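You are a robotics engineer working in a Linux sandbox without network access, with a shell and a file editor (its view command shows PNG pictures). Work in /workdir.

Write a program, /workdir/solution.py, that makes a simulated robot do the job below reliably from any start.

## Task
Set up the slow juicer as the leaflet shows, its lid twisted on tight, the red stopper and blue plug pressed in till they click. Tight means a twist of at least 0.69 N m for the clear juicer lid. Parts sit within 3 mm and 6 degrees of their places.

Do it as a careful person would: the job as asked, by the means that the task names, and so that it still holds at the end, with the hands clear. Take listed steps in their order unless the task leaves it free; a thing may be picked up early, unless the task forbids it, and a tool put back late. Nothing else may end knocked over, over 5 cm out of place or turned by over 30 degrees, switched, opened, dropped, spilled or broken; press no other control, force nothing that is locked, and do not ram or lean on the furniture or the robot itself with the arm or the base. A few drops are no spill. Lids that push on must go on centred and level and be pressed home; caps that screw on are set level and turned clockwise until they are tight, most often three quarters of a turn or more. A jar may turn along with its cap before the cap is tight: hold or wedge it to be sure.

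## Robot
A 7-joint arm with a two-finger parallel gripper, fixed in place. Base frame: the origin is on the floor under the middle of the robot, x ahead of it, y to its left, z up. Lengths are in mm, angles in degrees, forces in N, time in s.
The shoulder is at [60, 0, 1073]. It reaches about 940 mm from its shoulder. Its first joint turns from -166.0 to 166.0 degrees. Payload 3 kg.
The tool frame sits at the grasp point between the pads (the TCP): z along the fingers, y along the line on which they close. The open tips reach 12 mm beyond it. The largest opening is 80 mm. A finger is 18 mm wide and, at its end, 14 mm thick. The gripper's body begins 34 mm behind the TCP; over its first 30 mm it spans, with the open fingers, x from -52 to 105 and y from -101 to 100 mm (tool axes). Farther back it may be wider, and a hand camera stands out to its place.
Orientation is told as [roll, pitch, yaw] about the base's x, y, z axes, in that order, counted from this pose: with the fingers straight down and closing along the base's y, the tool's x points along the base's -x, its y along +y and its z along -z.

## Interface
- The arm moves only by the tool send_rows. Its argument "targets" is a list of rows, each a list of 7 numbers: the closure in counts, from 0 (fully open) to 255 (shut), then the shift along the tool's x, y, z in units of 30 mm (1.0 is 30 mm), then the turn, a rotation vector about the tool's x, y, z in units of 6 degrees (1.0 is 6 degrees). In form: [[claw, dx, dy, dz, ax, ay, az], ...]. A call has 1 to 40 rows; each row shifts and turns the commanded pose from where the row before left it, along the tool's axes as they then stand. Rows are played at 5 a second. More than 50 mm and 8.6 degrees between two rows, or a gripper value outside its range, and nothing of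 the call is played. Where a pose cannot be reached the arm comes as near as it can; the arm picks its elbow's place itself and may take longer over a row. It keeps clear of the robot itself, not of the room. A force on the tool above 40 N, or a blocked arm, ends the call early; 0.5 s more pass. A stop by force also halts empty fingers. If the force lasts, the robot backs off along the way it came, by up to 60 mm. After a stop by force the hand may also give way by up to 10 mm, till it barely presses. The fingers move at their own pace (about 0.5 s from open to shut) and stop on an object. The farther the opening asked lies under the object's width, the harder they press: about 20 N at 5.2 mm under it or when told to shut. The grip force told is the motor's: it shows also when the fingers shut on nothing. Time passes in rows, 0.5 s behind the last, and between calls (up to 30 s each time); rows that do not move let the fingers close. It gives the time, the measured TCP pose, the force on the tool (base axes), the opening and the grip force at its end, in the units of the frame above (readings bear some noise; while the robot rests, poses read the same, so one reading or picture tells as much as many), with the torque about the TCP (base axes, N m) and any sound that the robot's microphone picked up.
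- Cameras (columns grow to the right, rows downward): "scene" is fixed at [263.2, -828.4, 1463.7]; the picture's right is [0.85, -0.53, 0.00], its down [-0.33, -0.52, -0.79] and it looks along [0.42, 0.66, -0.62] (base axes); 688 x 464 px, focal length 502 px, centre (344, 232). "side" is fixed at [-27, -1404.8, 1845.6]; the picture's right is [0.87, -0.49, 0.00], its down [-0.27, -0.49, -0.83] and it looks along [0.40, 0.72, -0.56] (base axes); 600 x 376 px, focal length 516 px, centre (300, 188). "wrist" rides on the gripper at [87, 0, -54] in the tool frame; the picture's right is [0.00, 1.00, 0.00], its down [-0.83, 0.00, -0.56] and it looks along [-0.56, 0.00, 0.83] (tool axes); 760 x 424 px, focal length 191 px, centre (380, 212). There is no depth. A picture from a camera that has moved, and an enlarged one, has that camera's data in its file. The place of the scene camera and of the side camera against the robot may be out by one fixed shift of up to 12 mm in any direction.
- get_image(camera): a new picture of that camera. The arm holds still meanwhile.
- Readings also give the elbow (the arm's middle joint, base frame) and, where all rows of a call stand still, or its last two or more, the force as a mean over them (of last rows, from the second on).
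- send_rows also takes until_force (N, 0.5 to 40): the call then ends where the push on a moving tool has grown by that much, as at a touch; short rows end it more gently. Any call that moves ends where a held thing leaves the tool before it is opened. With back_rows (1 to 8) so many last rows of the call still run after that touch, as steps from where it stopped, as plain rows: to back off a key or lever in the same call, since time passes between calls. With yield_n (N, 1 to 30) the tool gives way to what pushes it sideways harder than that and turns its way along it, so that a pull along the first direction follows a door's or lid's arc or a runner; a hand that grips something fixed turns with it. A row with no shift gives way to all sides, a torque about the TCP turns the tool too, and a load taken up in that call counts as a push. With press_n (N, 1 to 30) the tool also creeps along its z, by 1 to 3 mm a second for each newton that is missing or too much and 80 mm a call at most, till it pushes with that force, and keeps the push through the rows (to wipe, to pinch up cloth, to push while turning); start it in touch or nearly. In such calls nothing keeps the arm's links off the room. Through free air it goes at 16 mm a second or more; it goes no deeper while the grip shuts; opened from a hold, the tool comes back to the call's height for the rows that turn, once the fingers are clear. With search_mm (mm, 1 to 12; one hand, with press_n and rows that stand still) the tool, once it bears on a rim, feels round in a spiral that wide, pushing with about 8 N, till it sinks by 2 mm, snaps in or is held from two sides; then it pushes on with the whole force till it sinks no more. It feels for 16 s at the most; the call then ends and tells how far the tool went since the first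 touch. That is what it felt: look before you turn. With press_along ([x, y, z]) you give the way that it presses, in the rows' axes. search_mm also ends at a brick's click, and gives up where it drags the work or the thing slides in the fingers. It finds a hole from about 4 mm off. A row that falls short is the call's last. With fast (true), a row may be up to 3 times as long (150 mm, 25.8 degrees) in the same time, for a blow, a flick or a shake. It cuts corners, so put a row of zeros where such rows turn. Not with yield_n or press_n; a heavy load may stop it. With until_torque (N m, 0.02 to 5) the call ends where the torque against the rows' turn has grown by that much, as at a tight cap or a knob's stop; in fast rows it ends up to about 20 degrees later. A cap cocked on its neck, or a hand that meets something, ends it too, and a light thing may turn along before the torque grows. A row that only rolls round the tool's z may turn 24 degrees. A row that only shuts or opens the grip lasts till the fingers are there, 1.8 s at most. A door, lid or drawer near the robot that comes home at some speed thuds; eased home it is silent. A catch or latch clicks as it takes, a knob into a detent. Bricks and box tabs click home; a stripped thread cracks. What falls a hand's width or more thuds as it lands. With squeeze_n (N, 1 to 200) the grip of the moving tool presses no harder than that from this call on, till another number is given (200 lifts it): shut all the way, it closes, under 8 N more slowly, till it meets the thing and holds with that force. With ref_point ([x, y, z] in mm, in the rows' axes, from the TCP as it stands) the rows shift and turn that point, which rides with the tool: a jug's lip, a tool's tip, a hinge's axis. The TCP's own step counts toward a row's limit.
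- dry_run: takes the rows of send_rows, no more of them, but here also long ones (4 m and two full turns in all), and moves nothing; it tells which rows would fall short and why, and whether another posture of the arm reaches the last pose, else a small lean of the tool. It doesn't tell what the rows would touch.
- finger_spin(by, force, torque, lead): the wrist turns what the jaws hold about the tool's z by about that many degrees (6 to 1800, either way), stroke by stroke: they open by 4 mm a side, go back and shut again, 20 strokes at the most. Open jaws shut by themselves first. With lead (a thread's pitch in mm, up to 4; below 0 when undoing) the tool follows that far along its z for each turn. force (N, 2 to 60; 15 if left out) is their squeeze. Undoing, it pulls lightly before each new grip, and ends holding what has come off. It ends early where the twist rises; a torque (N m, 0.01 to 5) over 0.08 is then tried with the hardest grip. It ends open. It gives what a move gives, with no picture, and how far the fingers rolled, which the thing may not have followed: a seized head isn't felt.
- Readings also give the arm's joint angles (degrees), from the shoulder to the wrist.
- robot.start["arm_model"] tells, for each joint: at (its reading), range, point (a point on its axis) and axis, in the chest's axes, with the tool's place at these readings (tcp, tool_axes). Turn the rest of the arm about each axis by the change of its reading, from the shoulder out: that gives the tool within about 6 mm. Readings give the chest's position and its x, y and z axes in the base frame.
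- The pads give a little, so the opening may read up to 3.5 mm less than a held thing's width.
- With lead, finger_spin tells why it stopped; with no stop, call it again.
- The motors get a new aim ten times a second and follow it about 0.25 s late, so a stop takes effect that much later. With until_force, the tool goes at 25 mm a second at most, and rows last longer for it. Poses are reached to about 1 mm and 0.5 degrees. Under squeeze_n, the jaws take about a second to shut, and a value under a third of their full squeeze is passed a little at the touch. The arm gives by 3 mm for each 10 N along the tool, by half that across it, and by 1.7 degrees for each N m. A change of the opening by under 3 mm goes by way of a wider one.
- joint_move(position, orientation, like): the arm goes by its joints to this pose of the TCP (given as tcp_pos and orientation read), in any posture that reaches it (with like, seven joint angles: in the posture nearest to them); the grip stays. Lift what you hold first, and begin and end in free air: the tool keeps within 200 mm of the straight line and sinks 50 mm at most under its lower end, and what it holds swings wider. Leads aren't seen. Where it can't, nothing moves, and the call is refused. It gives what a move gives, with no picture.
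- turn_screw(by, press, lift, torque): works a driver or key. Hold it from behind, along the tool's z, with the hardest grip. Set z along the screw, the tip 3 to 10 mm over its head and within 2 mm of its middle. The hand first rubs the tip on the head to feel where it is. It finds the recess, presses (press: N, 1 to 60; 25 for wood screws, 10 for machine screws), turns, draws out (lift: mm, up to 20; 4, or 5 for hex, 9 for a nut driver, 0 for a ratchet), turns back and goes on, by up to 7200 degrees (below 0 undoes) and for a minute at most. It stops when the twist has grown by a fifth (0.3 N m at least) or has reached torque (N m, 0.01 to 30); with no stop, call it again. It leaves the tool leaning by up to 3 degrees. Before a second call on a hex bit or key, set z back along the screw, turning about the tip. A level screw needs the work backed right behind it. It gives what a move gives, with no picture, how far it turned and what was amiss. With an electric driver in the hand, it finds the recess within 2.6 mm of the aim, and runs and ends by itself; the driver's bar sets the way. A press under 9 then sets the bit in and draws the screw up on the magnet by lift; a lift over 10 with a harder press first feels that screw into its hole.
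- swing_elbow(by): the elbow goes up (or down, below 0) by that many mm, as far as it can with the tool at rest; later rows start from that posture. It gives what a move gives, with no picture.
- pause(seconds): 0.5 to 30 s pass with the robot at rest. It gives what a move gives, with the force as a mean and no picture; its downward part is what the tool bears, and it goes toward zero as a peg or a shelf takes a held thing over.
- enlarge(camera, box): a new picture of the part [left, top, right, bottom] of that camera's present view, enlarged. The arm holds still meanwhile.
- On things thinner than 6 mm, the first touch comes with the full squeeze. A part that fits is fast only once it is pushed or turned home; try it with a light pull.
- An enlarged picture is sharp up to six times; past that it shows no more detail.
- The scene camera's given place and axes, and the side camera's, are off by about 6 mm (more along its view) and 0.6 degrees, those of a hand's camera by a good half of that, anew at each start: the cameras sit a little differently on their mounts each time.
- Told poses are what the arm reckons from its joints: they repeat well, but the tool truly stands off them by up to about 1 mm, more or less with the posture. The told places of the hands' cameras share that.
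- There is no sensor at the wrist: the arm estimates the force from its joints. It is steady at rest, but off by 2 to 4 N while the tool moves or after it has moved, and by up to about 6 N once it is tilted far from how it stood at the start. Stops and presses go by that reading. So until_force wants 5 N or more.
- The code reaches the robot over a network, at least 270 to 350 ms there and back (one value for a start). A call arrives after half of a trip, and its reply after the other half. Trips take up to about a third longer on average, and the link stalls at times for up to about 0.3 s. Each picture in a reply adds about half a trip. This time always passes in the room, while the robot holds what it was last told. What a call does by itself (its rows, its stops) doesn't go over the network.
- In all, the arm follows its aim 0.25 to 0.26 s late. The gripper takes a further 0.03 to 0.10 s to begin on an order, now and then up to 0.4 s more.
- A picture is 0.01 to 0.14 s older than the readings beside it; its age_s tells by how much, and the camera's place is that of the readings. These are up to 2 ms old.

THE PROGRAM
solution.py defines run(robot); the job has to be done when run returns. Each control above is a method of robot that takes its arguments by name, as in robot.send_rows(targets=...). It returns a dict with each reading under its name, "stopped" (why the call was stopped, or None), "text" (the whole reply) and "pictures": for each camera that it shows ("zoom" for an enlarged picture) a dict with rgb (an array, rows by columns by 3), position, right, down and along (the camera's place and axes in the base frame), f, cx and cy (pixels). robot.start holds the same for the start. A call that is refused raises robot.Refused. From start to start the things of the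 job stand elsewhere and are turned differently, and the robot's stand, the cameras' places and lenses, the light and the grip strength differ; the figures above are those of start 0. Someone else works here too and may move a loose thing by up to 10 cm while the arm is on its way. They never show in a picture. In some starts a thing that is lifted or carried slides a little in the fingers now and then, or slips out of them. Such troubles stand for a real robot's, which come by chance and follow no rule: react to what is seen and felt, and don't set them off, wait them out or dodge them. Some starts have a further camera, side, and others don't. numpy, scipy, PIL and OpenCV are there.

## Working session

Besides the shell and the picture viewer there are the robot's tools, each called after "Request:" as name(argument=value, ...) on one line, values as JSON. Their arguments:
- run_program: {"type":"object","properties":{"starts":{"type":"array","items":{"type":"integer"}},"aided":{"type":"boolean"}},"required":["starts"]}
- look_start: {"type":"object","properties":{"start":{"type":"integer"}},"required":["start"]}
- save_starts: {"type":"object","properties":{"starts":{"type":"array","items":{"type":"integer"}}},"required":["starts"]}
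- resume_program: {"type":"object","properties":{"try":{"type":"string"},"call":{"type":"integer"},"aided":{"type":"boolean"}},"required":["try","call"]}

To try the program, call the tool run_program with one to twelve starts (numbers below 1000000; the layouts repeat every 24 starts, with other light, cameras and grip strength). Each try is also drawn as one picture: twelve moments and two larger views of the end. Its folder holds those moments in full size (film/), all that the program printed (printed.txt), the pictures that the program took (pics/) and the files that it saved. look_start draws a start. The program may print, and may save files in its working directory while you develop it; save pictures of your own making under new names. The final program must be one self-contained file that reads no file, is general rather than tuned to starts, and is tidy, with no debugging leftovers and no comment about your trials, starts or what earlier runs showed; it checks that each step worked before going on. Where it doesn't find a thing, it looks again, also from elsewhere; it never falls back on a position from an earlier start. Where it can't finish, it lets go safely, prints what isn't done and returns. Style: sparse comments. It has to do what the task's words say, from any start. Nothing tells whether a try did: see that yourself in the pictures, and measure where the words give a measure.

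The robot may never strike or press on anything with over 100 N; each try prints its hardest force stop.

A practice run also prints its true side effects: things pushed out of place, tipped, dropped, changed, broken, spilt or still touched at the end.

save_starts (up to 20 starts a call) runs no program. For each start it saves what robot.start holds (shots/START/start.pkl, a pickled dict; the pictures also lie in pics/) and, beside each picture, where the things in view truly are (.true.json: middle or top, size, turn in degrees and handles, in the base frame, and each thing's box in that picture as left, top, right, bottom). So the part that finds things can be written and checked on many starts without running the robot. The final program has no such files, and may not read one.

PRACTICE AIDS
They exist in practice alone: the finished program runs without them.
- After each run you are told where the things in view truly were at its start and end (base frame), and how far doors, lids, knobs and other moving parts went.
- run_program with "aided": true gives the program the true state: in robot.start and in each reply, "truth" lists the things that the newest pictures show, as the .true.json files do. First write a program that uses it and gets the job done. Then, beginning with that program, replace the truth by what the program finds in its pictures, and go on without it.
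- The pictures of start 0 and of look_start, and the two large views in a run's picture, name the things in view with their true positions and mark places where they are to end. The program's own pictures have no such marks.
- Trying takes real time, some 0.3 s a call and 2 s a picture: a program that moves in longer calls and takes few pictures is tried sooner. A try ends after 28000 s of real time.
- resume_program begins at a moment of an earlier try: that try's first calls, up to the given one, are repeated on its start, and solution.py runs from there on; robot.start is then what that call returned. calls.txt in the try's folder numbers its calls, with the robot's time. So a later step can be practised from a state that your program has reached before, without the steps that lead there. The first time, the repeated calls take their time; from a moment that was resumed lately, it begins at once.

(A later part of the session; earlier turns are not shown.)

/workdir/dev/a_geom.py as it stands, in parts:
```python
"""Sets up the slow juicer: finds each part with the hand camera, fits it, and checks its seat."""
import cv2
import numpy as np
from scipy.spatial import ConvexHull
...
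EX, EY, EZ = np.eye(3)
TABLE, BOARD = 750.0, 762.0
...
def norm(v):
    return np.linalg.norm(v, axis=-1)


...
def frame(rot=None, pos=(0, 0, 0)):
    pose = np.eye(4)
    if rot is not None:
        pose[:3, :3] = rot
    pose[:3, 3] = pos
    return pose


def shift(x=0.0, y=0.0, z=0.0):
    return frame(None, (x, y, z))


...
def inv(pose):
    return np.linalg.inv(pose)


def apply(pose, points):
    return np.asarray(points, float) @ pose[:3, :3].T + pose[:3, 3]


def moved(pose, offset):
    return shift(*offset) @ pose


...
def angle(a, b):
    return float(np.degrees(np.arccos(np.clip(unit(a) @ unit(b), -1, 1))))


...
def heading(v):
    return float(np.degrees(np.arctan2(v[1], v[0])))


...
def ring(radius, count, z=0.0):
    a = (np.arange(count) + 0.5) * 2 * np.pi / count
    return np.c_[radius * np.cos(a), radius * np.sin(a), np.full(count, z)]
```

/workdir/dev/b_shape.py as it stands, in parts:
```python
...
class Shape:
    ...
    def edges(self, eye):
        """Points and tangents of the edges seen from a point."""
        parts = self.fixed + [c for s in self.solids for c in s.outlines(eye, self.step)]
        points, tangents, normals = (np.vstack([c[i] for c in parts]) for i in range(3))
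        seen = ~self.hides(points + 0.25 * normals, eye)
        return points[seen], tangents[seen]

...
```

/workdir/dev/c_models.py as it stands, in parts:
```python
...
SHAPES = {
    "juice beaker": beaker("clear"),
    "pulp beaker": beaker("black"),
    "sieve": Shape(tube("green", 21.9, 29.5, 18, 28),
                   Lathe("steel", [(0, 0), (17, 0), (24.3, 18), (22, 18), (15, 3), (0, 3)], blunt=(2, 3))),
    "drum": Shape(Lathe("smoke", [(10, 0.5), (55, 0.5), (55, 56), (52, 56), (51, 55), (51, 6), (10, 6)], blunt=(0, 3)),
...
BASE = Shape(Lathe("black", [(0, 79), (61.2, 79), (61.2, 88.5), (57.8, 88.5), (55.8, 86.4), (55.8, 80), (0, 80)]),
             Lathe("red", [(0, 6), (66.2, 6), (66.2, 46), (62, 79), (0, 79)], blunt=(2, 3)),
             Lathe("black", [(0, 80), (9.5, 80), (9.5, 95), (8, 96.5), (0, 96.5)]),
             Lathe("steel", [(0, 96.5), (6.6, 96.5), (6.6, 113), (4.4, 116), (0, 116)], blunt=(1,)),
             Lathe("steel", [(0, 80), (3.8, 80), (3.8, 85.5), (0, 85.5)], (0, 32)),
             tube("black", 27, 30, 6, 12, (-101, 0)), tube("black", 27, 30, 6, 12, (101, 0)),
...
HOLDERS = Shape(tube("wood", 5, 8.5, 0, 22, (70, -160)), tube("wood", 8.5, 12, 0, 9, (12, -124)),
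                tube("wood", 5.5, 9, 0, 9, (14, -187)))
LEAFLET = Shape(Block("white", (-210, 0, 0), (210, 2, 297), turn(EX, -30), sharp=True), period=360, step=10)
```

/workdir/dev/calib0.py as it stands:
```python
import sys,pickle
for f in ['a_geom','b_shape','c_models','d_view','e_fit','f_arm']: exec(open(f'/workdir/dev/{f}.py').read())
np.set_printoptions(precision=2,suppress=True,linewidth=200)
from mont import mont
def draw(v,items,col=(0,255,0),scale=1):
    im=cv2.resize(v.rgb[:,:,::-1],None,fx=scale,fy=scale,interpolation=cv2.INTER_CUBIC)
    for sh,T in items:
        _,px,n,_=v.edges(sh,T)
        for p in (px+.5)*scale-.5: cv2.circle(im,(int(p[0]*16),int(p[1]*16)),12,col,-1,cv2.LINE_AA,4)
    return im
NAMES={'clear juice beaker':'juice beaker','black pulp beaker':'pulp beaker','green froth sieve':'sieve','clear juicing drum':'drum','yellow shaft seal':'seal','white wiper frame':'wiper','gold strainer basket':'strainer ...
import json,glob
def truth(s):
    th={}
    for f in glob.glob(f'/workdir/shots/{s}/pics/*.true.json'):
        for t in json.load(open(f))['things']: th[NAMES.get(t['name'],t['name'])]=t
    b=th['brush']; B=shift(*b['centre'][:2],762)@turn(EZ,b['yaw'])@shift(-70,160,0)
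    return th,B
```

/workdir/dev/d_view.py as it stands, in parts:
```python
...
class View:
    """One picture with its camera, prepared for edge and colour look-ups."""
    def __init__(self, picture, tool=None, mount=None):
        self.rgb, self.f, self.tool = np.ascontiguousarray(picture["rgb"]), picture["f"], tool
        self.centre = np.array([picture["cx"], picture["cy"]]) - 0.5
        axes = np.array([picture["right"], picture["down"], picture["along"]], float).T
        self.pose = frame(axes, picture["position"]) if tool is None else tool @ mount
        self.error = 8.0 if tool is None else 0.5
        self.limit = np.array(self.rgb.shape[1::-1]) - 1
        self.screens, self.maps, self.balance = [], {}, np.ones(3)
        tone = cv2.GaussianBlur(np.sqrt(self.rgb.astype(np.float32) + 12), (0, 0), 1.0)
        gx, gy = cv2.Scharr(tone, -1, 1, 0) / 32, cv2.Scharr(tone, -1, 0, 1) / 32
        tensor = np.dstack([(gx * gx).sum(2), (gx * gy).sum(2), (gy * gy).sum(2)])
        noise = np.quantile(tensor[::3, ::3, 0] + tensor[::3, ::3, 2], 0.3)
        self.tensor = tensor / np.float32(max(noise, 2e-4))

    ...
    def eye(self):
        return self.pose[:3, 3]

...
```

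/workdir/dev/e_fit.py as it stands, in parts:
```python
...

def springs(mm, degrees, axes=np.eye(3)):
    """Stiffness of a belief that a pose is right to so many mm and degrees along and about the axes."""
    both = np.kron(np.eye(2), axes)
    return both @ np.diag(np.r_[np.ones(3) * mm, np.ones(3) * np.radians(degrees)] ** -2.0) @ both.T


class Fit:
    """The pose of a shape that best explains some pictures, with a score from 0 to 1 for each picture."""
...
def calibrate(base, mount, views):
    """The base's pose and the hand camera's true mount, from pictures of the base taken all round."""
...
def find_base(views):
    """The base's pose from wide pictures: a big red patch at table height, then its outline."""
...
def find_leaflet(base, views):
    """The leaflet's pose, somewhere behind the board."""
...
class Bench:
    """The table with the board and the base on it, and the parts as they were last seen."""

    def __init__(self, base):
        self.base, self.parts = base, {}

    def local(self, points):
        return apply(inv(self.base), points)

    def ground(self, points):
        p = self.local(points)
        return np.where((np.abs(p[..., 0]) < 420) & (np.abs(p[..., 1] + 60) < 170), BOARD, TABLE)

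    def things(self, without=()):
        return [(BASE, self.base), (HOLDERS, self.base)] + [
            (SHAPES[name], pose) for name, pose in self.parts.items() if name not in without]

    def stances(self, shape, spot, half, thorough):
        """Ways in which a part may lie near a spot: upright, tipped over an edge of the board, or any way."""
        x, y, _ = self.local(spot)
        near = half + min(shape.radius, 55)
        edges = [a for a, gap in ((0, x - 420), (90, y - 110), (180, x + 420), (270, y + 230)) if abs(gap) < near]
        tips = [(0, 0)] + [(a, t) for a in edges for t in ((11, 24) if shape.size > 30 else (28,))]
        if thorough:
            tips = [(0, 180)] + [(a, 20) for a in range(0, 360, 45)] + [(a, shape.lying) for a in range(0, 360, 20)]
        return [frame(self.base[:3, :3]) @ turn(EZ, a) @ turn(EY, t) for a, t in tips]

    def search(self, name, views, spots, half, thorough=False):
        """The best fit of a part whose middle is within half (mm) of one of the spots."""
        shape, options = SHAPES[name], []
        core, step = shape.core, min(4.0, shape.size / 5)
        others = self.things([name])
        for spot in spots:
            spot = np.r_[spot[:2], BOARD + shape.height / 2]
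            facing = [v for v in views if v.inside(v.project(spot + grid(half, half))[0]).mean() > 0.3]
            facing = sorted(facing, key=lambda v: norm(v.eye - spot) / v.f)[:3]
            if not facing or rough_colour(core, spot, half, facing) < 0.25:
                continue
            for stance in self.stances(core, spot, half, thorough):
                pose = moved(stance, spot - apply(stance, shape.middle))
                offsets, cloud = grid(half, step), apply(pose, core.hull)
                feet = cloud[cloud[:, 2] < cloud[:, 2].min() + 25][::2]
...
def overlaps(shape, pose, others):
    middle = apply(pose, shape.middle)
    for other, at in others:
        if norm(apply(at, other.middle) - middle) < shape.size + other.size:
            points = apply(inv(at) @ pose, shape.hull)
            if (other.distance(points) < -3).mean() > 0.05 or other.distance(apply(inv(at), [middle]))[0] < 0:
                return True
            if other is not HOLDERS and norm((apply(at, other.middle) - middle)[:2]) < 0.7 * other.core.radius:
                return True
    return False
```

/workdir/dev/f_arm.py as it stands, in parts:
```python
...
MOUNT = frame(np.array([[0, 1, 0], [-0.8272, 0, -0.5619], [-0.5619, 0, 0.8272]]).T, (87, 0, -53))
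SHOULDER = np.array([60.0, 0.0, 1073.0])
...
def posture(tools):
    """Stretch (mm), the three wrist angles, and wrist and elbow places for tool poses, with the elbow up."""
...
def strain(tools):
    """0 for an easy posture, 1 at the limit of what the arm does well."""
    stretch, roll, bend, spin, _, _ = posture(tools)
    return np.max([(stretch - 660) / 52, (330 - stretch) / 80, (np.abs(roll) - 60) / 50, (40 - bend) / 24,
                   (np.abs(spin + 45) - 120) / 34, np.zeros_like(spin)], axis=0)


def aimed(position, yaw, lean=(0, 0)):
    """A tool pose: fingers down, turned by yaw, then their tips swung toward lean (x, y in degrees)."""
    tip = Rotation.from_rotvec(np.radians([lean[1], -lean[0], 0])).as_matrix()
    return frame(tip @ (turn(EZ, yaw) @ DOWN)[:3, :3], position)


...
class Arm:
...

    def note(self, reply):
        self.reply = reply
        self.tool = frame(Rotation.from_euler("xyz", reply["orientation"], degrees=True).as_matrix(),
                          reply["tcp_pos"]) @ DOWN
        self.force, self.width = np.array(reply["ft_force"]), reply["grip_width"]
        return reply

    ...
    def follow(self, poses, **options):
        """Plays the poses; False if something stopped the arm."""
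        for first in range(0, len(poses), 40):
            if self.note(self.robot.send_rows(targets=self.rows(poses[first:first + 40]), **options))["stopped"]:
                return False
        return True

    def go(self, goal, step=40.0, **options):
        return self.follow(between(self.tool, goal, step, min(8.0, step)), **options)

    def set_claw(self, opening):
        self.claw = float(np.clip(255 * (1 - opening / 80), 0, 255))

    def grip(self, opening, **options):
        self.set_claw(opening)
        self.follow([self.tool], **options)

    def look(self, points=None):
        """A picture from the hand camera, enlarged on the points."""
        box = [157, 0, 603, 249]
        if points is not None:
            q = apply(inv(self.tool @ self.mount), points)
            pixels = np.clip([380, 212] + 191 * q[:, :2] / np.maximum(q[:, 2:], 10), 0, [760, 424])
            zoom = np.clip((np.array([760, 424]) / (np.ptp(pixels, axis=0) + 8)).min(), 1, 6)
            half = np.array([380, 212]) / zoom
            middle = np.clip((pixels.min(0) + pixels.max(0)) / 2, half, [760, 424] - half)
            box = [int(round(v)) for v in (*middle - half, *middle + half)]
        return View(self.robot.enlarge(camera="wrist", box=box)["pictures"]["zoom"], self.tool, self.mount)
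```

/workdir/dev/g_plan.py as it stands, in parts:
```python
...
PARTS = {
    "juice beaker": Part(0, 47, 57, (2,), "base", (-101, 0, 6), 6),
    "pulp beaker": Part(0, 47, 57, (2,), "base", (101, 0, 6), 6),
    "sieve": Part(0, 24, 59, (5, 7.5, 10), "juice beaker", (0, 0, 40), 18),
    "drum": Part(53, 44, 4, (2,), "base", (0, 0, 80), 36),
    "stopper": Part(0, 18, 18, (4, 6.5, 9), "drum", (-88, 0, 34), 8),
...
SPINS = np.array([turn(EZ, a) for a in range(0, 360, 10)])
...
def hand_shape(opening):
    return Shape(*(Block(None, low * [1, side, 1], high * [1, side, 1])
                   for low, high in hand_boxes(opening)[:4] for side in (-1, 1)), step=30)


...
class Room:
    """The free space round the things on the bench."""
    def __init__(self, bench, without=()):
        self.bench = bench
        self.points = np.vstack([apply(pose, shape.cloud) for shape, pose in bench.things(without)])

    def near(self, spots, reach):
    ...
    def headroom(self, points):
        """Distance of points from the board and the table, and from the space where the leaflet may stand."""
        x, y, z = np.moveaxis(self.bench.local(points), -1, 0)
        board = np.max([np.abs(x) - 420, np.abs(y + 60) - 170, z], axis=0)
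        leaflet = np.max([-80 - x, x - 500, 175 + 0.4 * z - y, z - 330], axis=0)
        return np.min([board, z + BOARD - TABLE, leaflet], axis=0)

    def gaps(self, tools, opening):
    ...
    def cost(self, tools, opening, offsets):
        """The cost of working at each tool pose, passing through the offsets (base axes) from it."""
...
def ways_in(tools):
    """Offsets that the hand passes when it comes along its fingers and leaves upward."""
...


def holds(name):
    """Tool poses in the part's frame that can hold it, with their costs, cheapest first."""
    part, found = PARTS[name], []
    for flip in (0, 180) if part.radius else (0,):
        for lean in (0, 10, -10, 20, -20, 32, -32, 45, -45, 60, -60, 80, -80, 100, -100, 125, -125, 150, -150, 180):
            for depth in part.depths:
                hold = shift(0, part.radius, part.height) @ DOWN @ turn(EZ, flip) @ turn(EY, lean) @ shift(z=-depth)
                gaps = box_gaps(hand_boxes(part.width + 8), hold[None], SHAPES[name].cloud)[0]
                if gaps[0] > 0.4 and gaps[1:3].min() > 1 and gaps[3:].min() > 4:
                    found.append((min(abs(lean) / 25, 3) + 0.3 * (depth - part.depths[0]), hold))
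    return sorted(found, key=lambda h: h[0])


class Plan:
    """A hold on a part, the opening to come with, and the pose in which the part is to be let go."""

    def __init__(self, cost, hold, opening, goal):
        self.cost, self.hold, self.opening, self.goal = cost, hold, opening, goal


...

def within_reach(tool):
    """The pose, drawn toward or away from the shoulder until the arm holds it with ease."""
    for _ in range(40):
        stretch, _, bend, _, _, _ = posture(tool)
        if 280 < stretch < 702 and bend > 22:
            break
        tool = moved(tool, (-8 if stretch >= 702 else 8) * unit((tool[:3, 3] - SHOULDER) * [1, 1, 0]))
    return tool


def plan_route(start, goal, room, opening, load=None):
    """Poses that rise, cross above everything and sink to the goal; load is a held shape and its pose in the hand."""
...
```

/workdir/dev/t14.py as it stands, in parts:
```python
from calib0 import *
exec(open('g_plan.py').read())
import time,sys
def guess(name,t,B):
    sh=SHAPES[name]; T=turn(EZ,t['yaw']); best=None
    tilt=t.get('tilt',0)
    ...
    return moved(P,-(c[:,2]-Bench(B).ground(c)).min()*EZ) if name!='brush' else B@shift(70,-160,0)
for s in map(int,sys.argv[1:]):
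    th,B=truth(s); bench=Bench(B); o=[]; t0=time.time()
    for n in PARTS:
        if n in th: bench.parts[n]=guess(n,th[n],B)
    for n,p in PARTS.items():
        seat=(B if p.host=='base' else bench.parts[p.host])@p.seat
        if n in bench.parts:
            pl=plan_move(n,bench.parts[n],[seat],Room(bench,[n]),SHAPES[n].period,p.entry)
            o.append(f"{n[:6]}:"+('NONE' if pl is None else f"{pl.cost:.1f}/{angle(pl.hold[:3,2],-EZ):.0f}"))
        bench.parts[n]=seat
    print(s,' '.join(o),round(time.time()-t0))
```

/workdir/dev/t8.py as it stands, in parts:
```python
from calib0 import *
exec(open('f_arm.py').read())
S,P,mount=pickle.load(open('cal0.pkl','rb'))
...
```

View /workdir/pics/a.png

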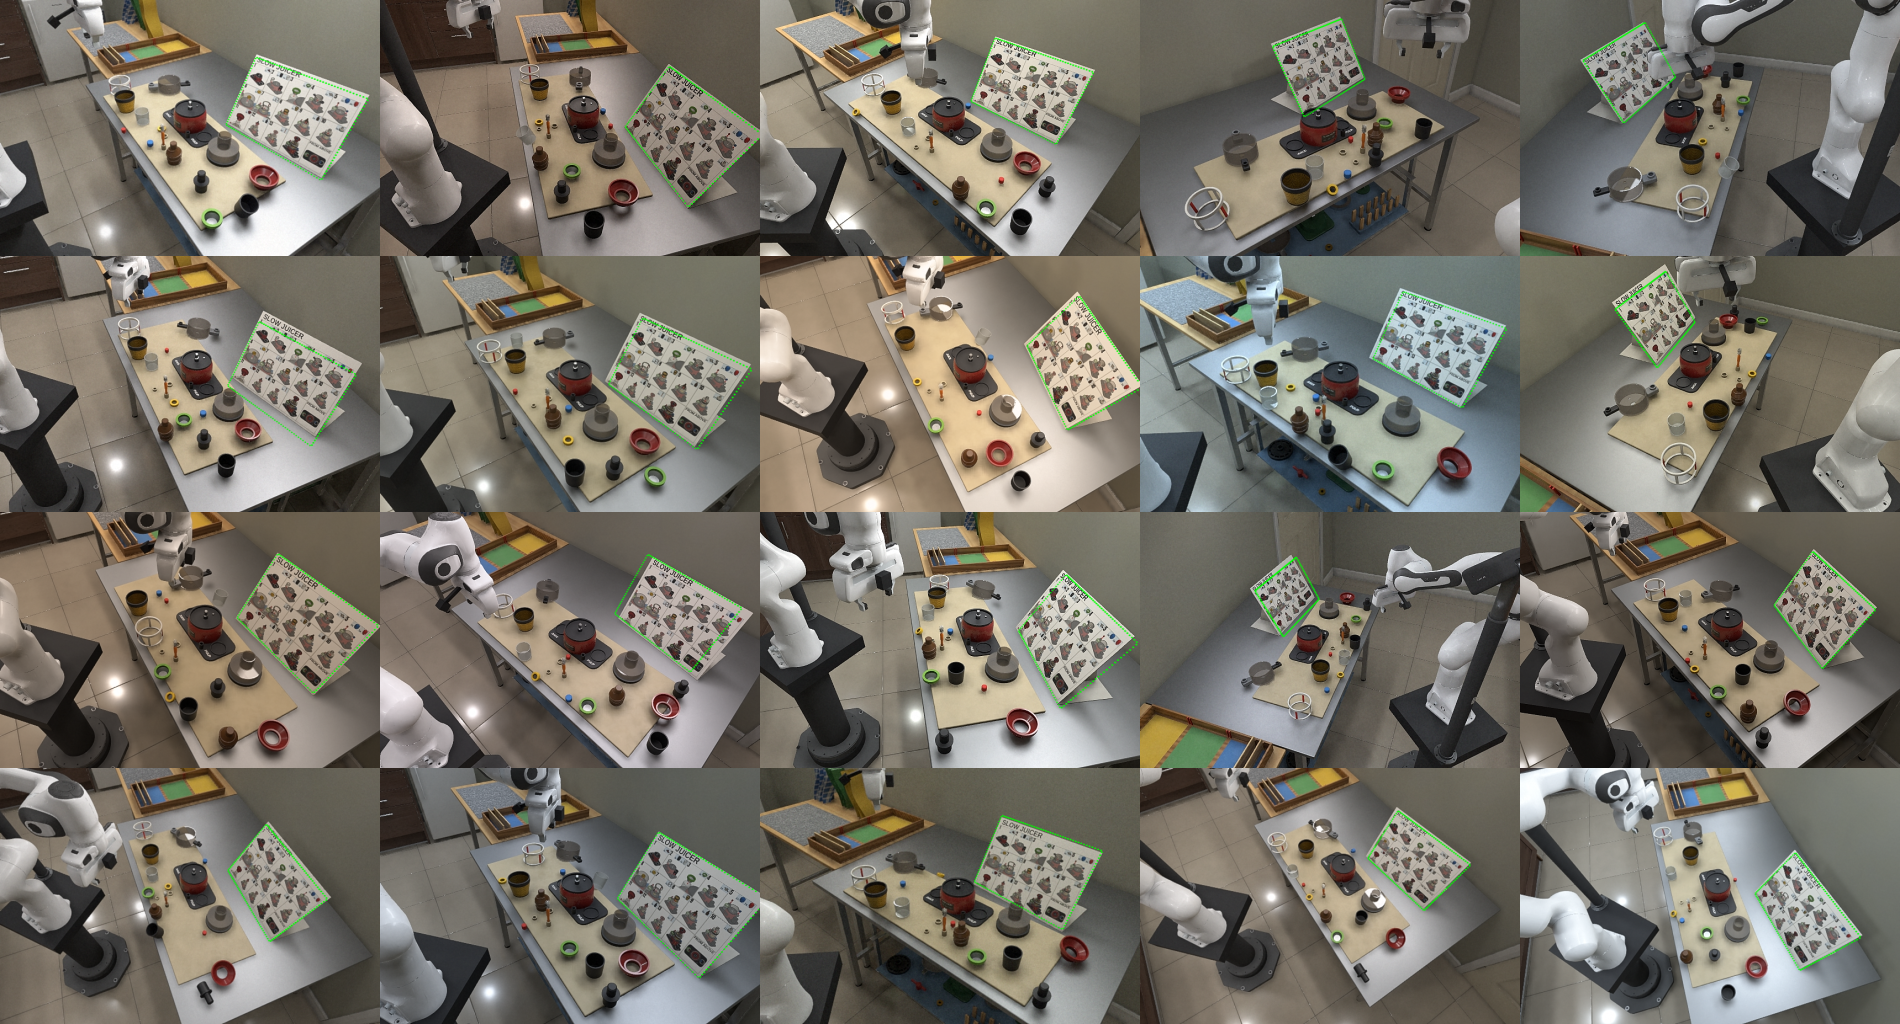

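```bash
cd /workdir/dev; python3 - <<'E'
s=open('e_fit.py').read()
s=s.replace('''    def __init__(self, base):
        self.base, self.parts = base, {}
''','''    def __init__(self, base, leaflet=None, parts=()):
        self.base, self.leaflet, self.parts = base, leaflet, dict(parts)

    def changed(self, parts):
        """A copy with some parts elsewhere; None takes a part away."""
        return Bench(self.base, self.leaflet, {n: p for n, p in {**self.parts, **parts}.items() if p is not None})
''')
open('e_fit.py','w').write(s)
s=open('g_plan.py').read()
s=s.replace('''        """Distance of points from the board and the table, and from the space where the leaflet may stand."""
        x, y, z = np.moveaxis(self.bench.local(points), -1, 0)
        board = np.max([np.abs(x) - 420, np.abs(y + 60) - 170, z], axis=0)
        leaflet = np.max([-80 - x, x - 500, 175 + 0.4 * z - y, z - 330], axis=0)
        return np.min([board, z + BOARD - TABLE, leaflet], axis=0)
''','''        """Distance of points from the board, the table, and the leaflet with its stand."""
        x, y, z = np.moveaxis(self.bench.local(points), -1, 0)
        board = np.max([np.abs(x) - 420, np.abs(y + 60) - 170, z], axis=0)
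        u, v, w = np.moveaxis(apply(inv(self.bench.leaflet), points), -1, 0)
        leaflet = np.max([np.abs(u) - 210, 0.5 * w - 0.866 * v, w - 260], axis=0) - 6
        return np.min([board, z + BOARD - TABLE, leaflet], axis=0)
''')
s=s.replace('''        self.points = np.vstack([apply(pose, shape.cloud) for shape, pose in bench.things(without)])
''','''        things = bench.things(without) + [(LEAFLET, bench.leaflet)]
        self.points = np.vstack([apply(pose, shape.cloud) for shape, pose in things])
''')
a=s.index('class Plan:'); b=s.index('def within_reach')
s=s[:a]+'''class Move:
    """A part, a hold on it, the opening to come with, and the pose in which it is to be let go."""

    def __init__(self, cost=np.inf, name=None, hold=None, opening=80, goal=None, final=False):
        self.cost, self.name, self.hold, self.opening, self.goal, self.final = cost, name, hold, opening, goal, final

    def plus(self, cost):
        return Move(self.cost + cost, self.name, self.hold, self.opening, self.goal, self.final)


def cheapest(*moves):
    return min(moves, key=lambda move: move.cost)


def seat_of(bench, name):
    part = PARTS[name]
    return (bench.base if part.host == "base" else bench.parts[part.host]) @ part.seat


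def plan_move(bench, name, goals=None):
    """The best single move of a part to its seat, or else to one of the goals."""
    part, room, final, best = PARTS[name], Room(bench, [name]), goals is None, Move()
    period, entry = (SHAPES[name].period, part.entry) if final else (0, 0)
    openings = min(part.width + 18, 80), part.width + 8
    for own, hold in holds(name):
        if own > best.cost:
            break
        picks = bench.parts[name] @ SPINS @ hold
        taking = np.array([room.cost(picks, opening, ways_in(picks)) + 1.5 * k for k, opening in enumerate(openings)])
        for goal in [seat_of(bench, name)] if final else goals:
            if own + taking.min() >= best.cost:
                break
            drops = goal @ SPINS @ hold
            rise = np.tile([0, 0, entry + 15], (len(drops), 1, 1))
            leaving = room.cost(drops, part.width + 8, np.concatenate([ways_in(drops), rise], 1))
            for k in range(0, len(SPINS), period // 10 or 1):
                total = own + taking + np.roll(leaving, -k)
                wide, spin = np.unravel_index(total.argmin(), total.shape)
                best = cheapest(best, Move(total[wide, spin], name, SPINS[spin] @ hold, openings[wide],
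                                           goal @ SPINS[k], final))
    return best


def open_spots(bench, name):
    """Two roomy, level places where a part can be stood."""
    radius = SHAPES[name].radius
    spots = apply(bench.base, [(x, y, 0) for x in range(-500, 501, 20) for y in range(-220, 201, 20)])
    rim = spots[:, None] + ring(radius + 15, 12)
    level, reach = bench.ground(rim), norm((spots - SHOULDER)[:, :2])
    room = Room(bench, [name])
    space = np.array([norm(room.points[::3, :2] - spot[:2]).min() for spot in spots]) - radius
    worth = np.minimum(space, 110) - 0.03 * norm(spots - bench.parts[name][:3, 3])
    worth -= 0.4 * np.maximum(np.abs(reach - 570) - 110, 0)
    worth[(np.ptp(level, axis=1) > 0) | (room.headroom(spots + 40 * EZ) < 30) | (space < 20)] = -np.inf
    first = worth.argmax()
    second = np.where(norm(spots - spots[first]) > 120, worth, -np.inf).argmax()
    return [frame(bench.base[:3, :3], (*spots[k, :2], level[k, 0])) for k in (first, second) if np.isfinite(worth[k])]


def plan_aside(bench, name, movable, depth=2):
    """The first move toward standing a part in the open, if need be after clearing its neighbours away."""
    best = plan_move(bench, name, open_spots(bench, name))
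    for other in movable if depth and best.cost > 8 else ():
        apart = norm((bench.parts[other] - bench.parts[name])[:2, 3]) - SHAPES[other].core.radius
        if other != name and apart < 115 and SHAPES[other].height > 35:
            rest = [n for n in movable if n != other]
            after = plan_aside(bench.changed({other: None}), name, rest, depth - 1).cost + 3
            if after < best.cost:
                best = cheapest(best, plan_aside(bench, other, [n for n in rest if n != name], 0).plus(after))
    return best


def plan_next(bench, name, loose):
    """The next move toward seating a part."""
    movable = [n for n in loose if n != "brush" and n in bench.parts]
    if name in ("juice beaker", "pulp beaker", "drum"):
        future = bench.changed({name: seat_of(bench, name)})
        for later in movable:
            if later != name and norm((bench.parts[later] - future.parts[name])[:2, 3]) < 170:
                then = plan_aside(future, later, [n for n in movable if n != name]).cost
                if then > 8:
                    now = plan_aside(bench, later, movable)
                    if now.cost + 3 < then:
                        return now
    direct = plan_move(bench, name)
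    if direct.cost < 7 or name == "brush" and direct.name:
        return direct
    spots = open_spots(bench, name)
    ideal = plan_move(bench.changed({name: spots[0]}), name).cost if spots else np.inf
    if direct.cost < ideal + 5:
        return direct
    return cheapest(direct, plan_aside(bench, name, movable).plus(ideal + 4))


'''+s[b:]
s=s.replace('def holds(name):','@functools.cache\ndef holds(name):')
open('g_plan.py','w').write(s)
s=open('a_geom.py').read()
s=s.replace('import cv2\n','import functools\n\nimport cv2\n')
open('a_geom.py','w').write(s)
s=open('t14.py').read().split('for s in map')[0]+'''for s in map(int,sys.argv[1:]):
    th,B=truth(s); bench=Bench(B,pickle.load(open('leaf.pkl','rb'))[s]); o=[]; t0=time.time()
    for n in PARTS:
        if n in th: bench.parts[n]=guess(n,th[n],B)
    loose=list(PARTS)
    for n,p in PARTS.items():
        for k in range(6):
            if n not in bench.parts: break
            m=plan_next(bench,n,loose)
            if m.name is None: o.append(f'{n}:NONE'); break
            if not m.final or m.cost>5: o.append(f"{'' if m.final else '*'}{m.name[:6]}:{m.cost:.1f}/{angle(m.hold[:3,2],-EZ):.0f}")
            if m.final: break
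            bench.parts[m.name]=m.goal
        bench.parts[n]=seat_of(bench,n); loose.remove(n)
    print(s,' '.join(o),round(time.time()-t0),flush=True)
'''
open('t14.py','w').write(s)
E
export OMP_NUM_THREADS=1 OPENBLAS_NUM_THREADS=1; python3 t14.py 0 1 2 3 4 5 6 7 8 9 & python3 t14.py 10 11 12 13 14 15 16 17 18 19; wait
```

```text
10 *seal:11.9/32 brush:7.1/60 16
0 seal:8.0/0 brush:7.1/60 21
1 plug:5.9/20 seal:6.3/0 brush:NONE 26
11 stopper:NONE *seal:14.1/32 brush:7.1/60 36
2 *seal:12.7/32 seal:5.3/0 brush:6.8/60 16
12 drum:NONE plug:5.7/20 *seal:13.7/45 brush:7.3/60 24
13 *seal:12.5/32 brush:6.8/60 15
14 *seal:11.9/20 brush:6.8/60 16
3 *auger:11.7/0 *strain:15.4/0 *seal:12.4/32 brush:7.2/60 55
15 seal:7.1/0 pusher:NONE brush:7.1/60 18
4 seal:6.5/0 brush:7.1/60 15
16 seal:5.6/0 brush:8.7/60 12
5 *seal:10.6/10 brush:7.1/60 15
17 *auger:10.7/10 *stoppe:9.0/45 *seal:12.3/32 brush:7.1/60 33
18 plug:NONE seal:6.5/0 hopper:NONE pusher:8.2/60 brush:7.1/60 11
6 sieve:12.2/32 *auger:10.3/10 brush:6.8/60 44
19 seal:NONE brush:9.7/60 17
7 *seal:10.5/10 brush:6.6/60 23
8 *plug:7.2/32 *stoppe:4.2/20 seal:10.1/0 brush:6.8/60 42
9 *seal:12.2/20 pusher:NONE brush:6.6/60 13
```

```bash
cd /workdir/dev; python3 - <<'E'
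s=open('e_fit.py').read()
s=s.replace('''def springs(mm, degrees, axes=np.eye(3)):
    """Stiffness of a belief that a pose is right to so many mm and degrees along and about the axes."""
    both = np.kron(np.eye(2), axes)
    return both @ np.diag(np.r_[np.ones(3) * mm, np.ones(3) * np.radians(degrees)] ** -2.0) @ both.T
''','''def springs(mm, degrees, axes=np.eye(3), lever=(0, 0, 0)):
    """Stiffness of a belief that a pose is right to so many mm and degrees along and about the axes.

    The belief holds at the end of a lever from the shape's middle.
    """
    both = np.kron(np.eye(2), axes)
    both[3:, :3] = np.cross(lever, axes.T).T
    return both @ np.diag(np.r_[np.ones(3) * mm, np.ones(3) * np.radians(degrees)] ** -2.0) @ both.T
''')
s=s.replace('''        if norm(apply(at, other.middle) - middle) < shape.size + other.size:''','''        if other is not HOLDERS and norm(apply(at, other.middle) - middle) < shape.size + other.size:''')
s=s.replace('''            if other is not HOLDERS and norm((apply(at, other.middle) - middle)[:2]) < 0.7 * other.core.radius:''','''            if other is not BASE and norm((apply(at, other.middle) - middle)[:2]) < 0.7 * other.core.radius:''')
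s=s.replace('''        others = self.things([name])
        for spot in spots:''','''        others = self.things([name])
        self.screen(views, name)
        for spot in spots:''')
s=s.replace('''    def stances(self''','''    def screen(self, views, *without, also=()):
        """Tells the views what may hide a thing."""
        for view in views:
            view.screens = [*view.hand, *self.things(without), *also]
            if "base" in without:
                view.screens = [s for s in view.screens if s[0] is not BASE]
        return views

    def stances(self''')
open('e_fit.py','w').write(s)
s=open('d_view.py').read()
s=s.replace("self.screens, self.maps, self.balance = [], {}, np.ones(3)","self.hand, self.screens, self.maps, self.balance = [], [], {}, np.ones(3)")
open('d_view.py','w').write(s)
s=open('f_arm.py').read()
s=s.replace("box = [157, 0, 603, 249]","box = [141, 0, 619, 267]")
s=s.replace('''    def note(self, reply):
        self.reply = reply
''','''    def note(self, reply):
        self.reply = reply
        dbg_reply(self, reply)  #D
''')
open('f_arm.py','w').write(s)
E
cat > z_debug.py <<'E'


_LOG=open('log.txt','w'); _SHOTS=[]; _N=[0]
np.set_printoptions(precision=1,suppress=True,linewidth=200)
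def dbg(*a):
    print(*[round(float(x),2) if isinstance(x,(float,np.floating)) else x for x in a],file=_LOG,flush=True)
def dbg_reply(arm,r):
    _N[0]=r.get('t',0)
    extra=[l for l in r.get('text','').split('\n') if l.strip() and not any(l.startswith(k) for k in ('t:','tcp_pos','orientation','ft_force','torque:','grip_width','gripper_force','joint angles','elbow','chest'))]
    dbg('    .',r.get('t'),'p',r['tcp_pos'],'F',r['ft_force'],'T',r.get('torque'),'w',r['grip_width'],r['gripper_force'],'|',' / '.join(extra)[:300])
def dbg_pose(P,ref):
    q=inv(ref)@P
    return f"d={q[:3,3]} tilt={angle(q[:3,2],EZ):.1f} yaw={heading(q[:3,0]):.1f}"
def dbg_view(tag,v,items=()):
    import pickle
    im=v.rgb[:,:,::-1].copy()
    for sh,T in items:
        for p in v.edges(sh,T)[1]: cv2.circle(im,(int(p[0]*16),int(p[1]*16)),12,(0,255,0),-1,cv2.LINE_AA,4)
    n=f"v{len(_SHOTS):03d}_{tag.replace(' ','_')}"; _SHOTS.append(n)
    cv2.imwrite(n+'.jpg',im,[1,85])
    dbg('  view',n)
E
cat > h_job.py <<'E'
# ---------------------------------------------------------------- the job

class Trouble(Exception):
    """A step did not go as planned."""


def facing(point, distance, yaw, lean=(0, 0), off=15):
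    """A tool pose whose camera sees a point from a distance, off degrees from the way of the fingers."""
    tool = aimed((0, 0, 0), yaw, lean)
    ray = np.array([-np.sin(np.radians(off)), 0, np.cos(np.radians(off))])
    return moved(tool, point - tool[:3, :3] @ (distance * ray + MOUNT[:3, 3]))


def around(shape, pose, margin):
    cloud = apply(pose, shape.hull)
    return (cloud[:, None] + margin * np.vstack([np.eye(3), -np.eye(3)])).reshape(-1, 3)


class Job:
    def __init__(self, robot):
        self.robot, self.arm, self.bench = robot, Arm(robot), None
        self.loose, self.held, self.in_hand = list(PARTS), None, None

    # looking

    def look(self, points=None):
        view = self.arm.look(points)
        view.hand = [(hand_shape(self.arm.width), self.arm.tool)]
        return view

    def learn_bench(self):
        """Finds the base, calibrates the hand camera on it, and finds the leaflet."""
        views = [View(p) for _, p in sorted(self.robot.start["pictures"].items(), key=lambda p: p[0] != "wrist")]
        fit = find_base(views[:1])
        if fit is None or fit.score < 0.3:
            fit = find_base(views)
        base = fit.pose
        self.bench = Bench(base, find_leaflet(base, views).pose)
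        outward, views = heading(base[:3, 3] - SHOULDER), []
        for yaw, distance, off in ((-95, 300, 12), (0, 260, 35), (95, 300, 12), (180, 300, 4)):
            self.travel(within_reach(facing(apply(base, 60 * EZ), distance, outward + yaw, off=off)))
            views.append(self.look(around(BASE, base, 10)))
        self.bench.base, self.arm.mount = calibrate(base, MOUNT, views)
        dbg("base", self.bench.base[:3, 3], heading(self.bench.base[:3, 0]), "mount", self.arm.mount[:3, 3], Fit(BASE, self.bench.base, views, 1.5).scores)  #D
        return views

    def survey(self):
        views, base = [], self.bench.base
        for x in (-400, -200, 0, 200, 400):
            self.travel(within_reach(aimed(apply(base, (x, -100, 330)), heading(base[:3, 1]))))
            views.append(self.look())
            if x == 200:
                wide = View(self.robot.get_image(camera="wrist")["pictures"]["wrist"], self.arm.tool, self.arm.mount)
                wide.screens = views[-1].hand
                fit = find_leaflet(base, [wide])
                self.bench.leaflet = fit.pose
                dbg("leaflet", fit.score, dbg_pose(fit.pose, base)); dbg_view("leaflet", wide, [(LEAFLET, fit.pose)])  #D
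        return views

    def locate(self, name, views, spots, half):
        """Searches the pictures for a loose part and notes its place; False if it is not there."""
        shape, bench = SHAPES[name], self.bench
        fits = [bench.search(name, views, spots, half)]
        if name == "brush":
            fits.append(Fit(shape, bench.base @ shift(70, -160, 0), views, 3, springs([1, 1, 0.5], 2)))
        if max((f.score for f in fits if f), default=0) < 0.85 * shape.usual:
            fits.append(bench.search(name, views, spots, half, thorough=True))
        best = max((f for f in fits if f), key=lambda f: f.score, default=None)
        dbg("locate", name, [f and round(f.score, 2) for f in fits], best and dbg_pose(best.pose, bench.base))  #D
        if best is None or best.score < 0.5 * shape.usual:
            return False
        bench.parts[name] = best.pose
        return True

    def find_all(self, names, views):
        spots = apply(self.bench.base, [(x, y, 0) for x in range(-500, 501, 100) for y in range(-220, 200, 100)])
        for name in sorted(names, key=FINDING_ORDER.index):
            self.locate(name, views, spots, 50)
        for v in views: dbg_view("survey", v, self.bench.things())  #D

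    # moving

    def travel(self, goal):
        load = self.held and (SHAPES[self.held], self.in_hand)
        room = Room(self.bench, [self.held])
        if not self.arm.follow(plan_route(self.arm.tool, goal, room, self.arm.width, load)):
            raise Trouble("stopped on the way")
        dbg("  travel err", dbg_pose(self.arm.tool, goal), "strain", float(strain(goal)), "elbow", np.array(self.arm.reply["elbow"]) - posture(self.arm.tool)[5], self.arm.reply["joint angles"])  #D

    def refit(self, name, views, reach=4.0):
        fit = Fit(SHAPES[name], self.bench.parts[name], self.bench.screen(views, name), reach)
        dbg("  refit", name, fit.scores, fit.seen, dbg_pose(fit.pose, self.bench.parts[name])); dbg_view(name, views[-1], [(SHAPES[name], fit.pose)])  #D
        return fit

    def take(self, move):
        name, arm, bench = move.name, self.arm, self.bench
        shape, part = SHAPES[name], PARTS[name]
        grasp = bench.parts[name] @ move.hold
        near = grasp @ shift(z=-45)
        arm.set_claw(move.opening)
        self.travel(within_reach(moved(near, max(BOARD + 150 - near[2, 3], 40) * EZ)))
        views = [self.look(around(shape, bench.parts[name], 40))]
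        bench.parts[name] = self.refit(name, views).pose
        self.travel(bench.parts[name] @ move.hold @ shift(z=-45))
        views.append(self.look(around(shape, bench.parts[name], 8)))
        bench.parts[name] = self.refit(name, views, 3).pose
        grasp = bench.parts[name] @ move.hold
        arm.go(grasp @ shift(z=-30))
        if not arm.go(grasp, 5, until_force=9):
            raise Trouble("the fingers met something")
        dbg("  grasp err", dbg_pose(arm.tool, grasp))  #D
        self.in_hand = inv(arm.tool) @ bench.parts[name]
        arm.grip(0)
        self.held = name
        arm.go(moved(arm.tool, 35 * EZ), 12)

    def see_in_hand(self, view, loose=False):
        shape, part, tool = SHAPES[self.held], PARTS[self.held], self.arm.tool
        pose = tool @ self.in_hand
        belief = springs([2, 0.5, 2], [2, 5, 2], tool[:3, :3], tool[:3, 3] - apply(pose, shape.middle))
        fit = Fit(shape, pose, self.bench.screen([view], self.held), 4, belief)
        dbg("  in hand", fit.score, fit.seen, "tool", inv(tool)[:3, :3] @ (fit.pose - pose)[:3, 3], dbg_pose(fit.pose, pose))  #D
        self.in_hand = inv(tool) @ fit.pose

    def see_host(self, name, view):
        host, bench = PARTS[name].host, self.bench
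        shape, pose = (BASE, bench.base) if host == "base" else (SHAPES[host], bench.parts[host])
        bench.screen([view], host, name, also=[(SHAPES[name], self.arm.tool @ self.in_hand)])
        fit = Fit(shape, pose, [view], 2.5, springs([1, 1, 0.1], [0.1, 0.1, 0.3]))
        dbg("  host", fit.score, fit.seen, dbg_pose(fit.pose, pose)); dbg_view(name + " hover", view, [(shape, fit.pose), (SHAPES[name], self.arm.tool @ self.in_hand)])  #D
        return fit.pose @ inv(pose)

    def put(self, move):
        name, arm, bench = move.name, self.arm, self.bench
        shape, part = SHAPES[name], PARTS[name]
        goal, entry = move.goal, part.entry if move.final else 0
        self.travel(moved(goal, (entry + 15) * EZ) @ inv(self.in_hand))
        view = self.look(np.vstack([around(shape, arm.tool @ self.in_hand, 8), around(shape, goal, 15)]))
        self.see_in_hand(view)
        if move.final:
            goal = self.see_host(name, view) @ goal
        end = goal @ inv(self.in_hand)
        arm.go(moved(end, (entry + 6) * EZ), 10)
        dbg("  above err", dbg_pose(arm.tool @ self.in_hand, goal))  #D
        arm.go(moved(end, -5 * EZ), 2, until_force=7)
        dbg("  down", dbg_pose(arm.tool @ self.in_hand, goal))  #D
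        if move.final and (arm.tool[2, 3] - end[2, 3] > 2 or name in ("stopper", "plug")):
            along = [float(v) for v in -arm.tool[2, :3]]
            arm.follow([arm.tool] * 10, press_n=15, search_mm=3, press_along=along)
            dbg("  searched", dbg_pose(arm.tool @ self.in_hand, goal))  #D
        bench.parts[name] = arm.tool @ self.in_hand
        arm.grip(part.width + 8)
        self.held = None
        arm.go(arm.tool @ shift(z=-45), 12)
        views = [self.look(around(shape, bench.parts[name], 10))]
        fit = self.refit(name, views)
        dbg("  seated", name, dbg_pose(fit.pose, move.goal))  #D
        bench.parts[name] = move.goal if move.final else fit.pose

    def twist_lid(self):
        arm = self.arm
        grasp = aimed(apply(self.bench.parts["lid"], 80 * EZ), heading(self.bench.base[:3, 3] - SHOULDER))
        arm.set_claw(62)
        self.travel(grasp @ shift(z=-45))
        arm.go(grasp, 5, until_force=9)
        arm.grip(0)
        for _ in range(3):
            arm.note(self.robot.finger_spin(by=540, force=20, torque=0.8, lead=3))
        arm.grip(62)
        arm.go(arm.tool @ shift(z=-45), 12)
        self.refit("lid", [self.look(around(SHAPES["lid"], self.bench.parts["lid"], 10))])

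    def install(self, name):
        for _ in range(5):
            move = plan_next(self.bench, name, self.loose)
            dbg("MOVE", move.name, move.final, move.cost, move.name and angle(move.hold[:3, 2], -EZ), move.opening, "t", _N[0])  #D
            self.take(move)
            self.put(move)
            if move.final:
                self.loose.remove(name)
                if name == "lid":
                    self.twist_lid()
                return


FINDING_ORDER = ["brush", "hopper", "sieve", "strainer", "auger", "seal", "plug", "stopper", "wiper", "lid", "drum",
                 "pulp beaker", "pusher", "juice beaker"]
for _n, _s in SHAPES.items():
    _s.usual = {"lid": 0.43, "drum": 0.52, "juice beaker": 0.5, "auger": 0.5, "brush": 0.4}.get(_n, 0.62)


def run(robot):
    job = Job(robot)
    views = job.learn_bench()
    job.find_all(PARTS, views + job.survey())
    for name in PARTS:
        job.install(name)
    job.travel(aimed(apply(job.bench.base, (0, -150, 330)), heading(job.bench.base[:3, 1])))
E
cat > b.sh <<'E'
#!/bin/sh
cd /workdir/dev
cat a_geom.py b_shape.py c_models.py d_view.py e_fit.py f_arm.py g_plan.py h_job.py > all.py
if [ "$1" = clean ]; then grep -v '#D$' all.py > ../solution.py; else cat all.py z_debug.py "$@" > ../solution.py; fi
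python3 -c "import ast;ast.parse(open('/workdir/solution.py').read())"
E
chmod +x b.sh; ./b.sh; sed -i "s/for f in \['a_geom','b_shape','c_models','d_view','e_fit','f_arm'\]/for f in ['a_geom','b_shape','c_models','d_view','e_fit','f_arm']/" calib0.py
```

```text
(no output)
```

Request:
run_program(starts=[4], aided=true)

```text
start 4: the program crashed; ended at 109 s after 35 calls; force stops 0; side effects: none; picture: runs/006_start4/film.png
truly, at the start (base frame, mm): clear juice beaker middle [211.0, 356.0, 786.0], turned 54.0 degrees; black pulp beaker middle [779.0, -69.0, 779.0], turned -151.0 degrees; green froth sieve middle [535.0, 70.0, 776.0], turned 100.0 degrees; clear juicing drum middle [316.0, 689.0, 790.0], turned -98.0 degrees; yellow shaft seal middle [396.0, 354.0, 768.0], turned -21.0 degrees; white wiper frame middle [131.0, 538.0, 794.0], turned 114.0 degrees; gold strainer basket middle [296.0, 452.0, 800.0], turned 48.0 degrees; brown auger middle [543.0, 191.0, 805.0], turned 30.0 degrees; red hopper middle [851.0, 96.0, 783.0], turned 105.0 degrees; black pusher middle [704.0, 55.0, 801.0], turned -166.0 degrees; orange cleaning brush middle [479.0, 211.0, 818.0], turned -45.0 degrees; clear juicer lid middle [725.0, 233.0, 810.0], turned -45.0 degrees; red spout stopper middle [293.0, 349.0, 774.0], turned 76.0 degrees; blue pulp plug middle [472.0, 125.0, 774.0], turned 90.0 degrees; juicer motor base middle [543.0, 373.0, 820.0], turned -45.0 degrees; beige prep board middle [501.0, 331.0, 767.0], turned -45.0 degrees
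truly, at the end (base frame, mm): clear juice beaker middle [472.0, 445.0, 799.0], turned 106.0 degrees; black pulp beaker middle [779.0, -69.0, 779.0], turned -151.0 degrees; green froth sieve middle [535.0, 70.0, 776.0], turned 100.0 degrees; clear juicing drum middle [316.0, 689.0, 790.0], turned -98.0 degrees; yellow shaft seal middle [396.0, 354.0, 768.0], turned -21.0 degrees; white wiper frame middle [131.0, 538.0, 794.0], turned 114.0 degrees; gold strainer basket middle [296.0, 452.0, 800.0], turned 48.0 degrees; brown auger middle [543.0, 191.0, 805.0], turned 30.0 degrees; red hopper middle [851.0, 96.0, 783.0], turned 105.0 degrees; black pusher middle [704.0, 55.0, 801.0], turned -166.0 degrees; orange cleaning brush middle [479.0, 211.0, 818.0], turned -45.0 degrees; clear juicer lid middle [726.0, 233.0, 810.0], turned -45.0 degrees; red spout stopper middle [293.0, 349.0, 774.0], turned 76.0 degrees; blue pulp plug middle [472.0, 125.0, 774.0], turned 90.0 degrees; juicer motor base middle [543.0, 373.0, 820.0], turned -45.0 degrees; beige prep board middle [501.0, 331.0, 767.0], turned -45.0 degrees
Traceback (most recent call last):
  File "solution.py", line 1345, in run
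    job.install(name)
    ~~~~~~~~~~~^^^^^^
  File "solution.py", line 1325, in install
    self.take(move)
    ~~~~~~~~~^^^^^^
  File "solution.py", line 1245, in take
    shape, part = SHAPES[name], PARTS[name]
                  ~~~~~~^^^^^^
KeyError: None
```

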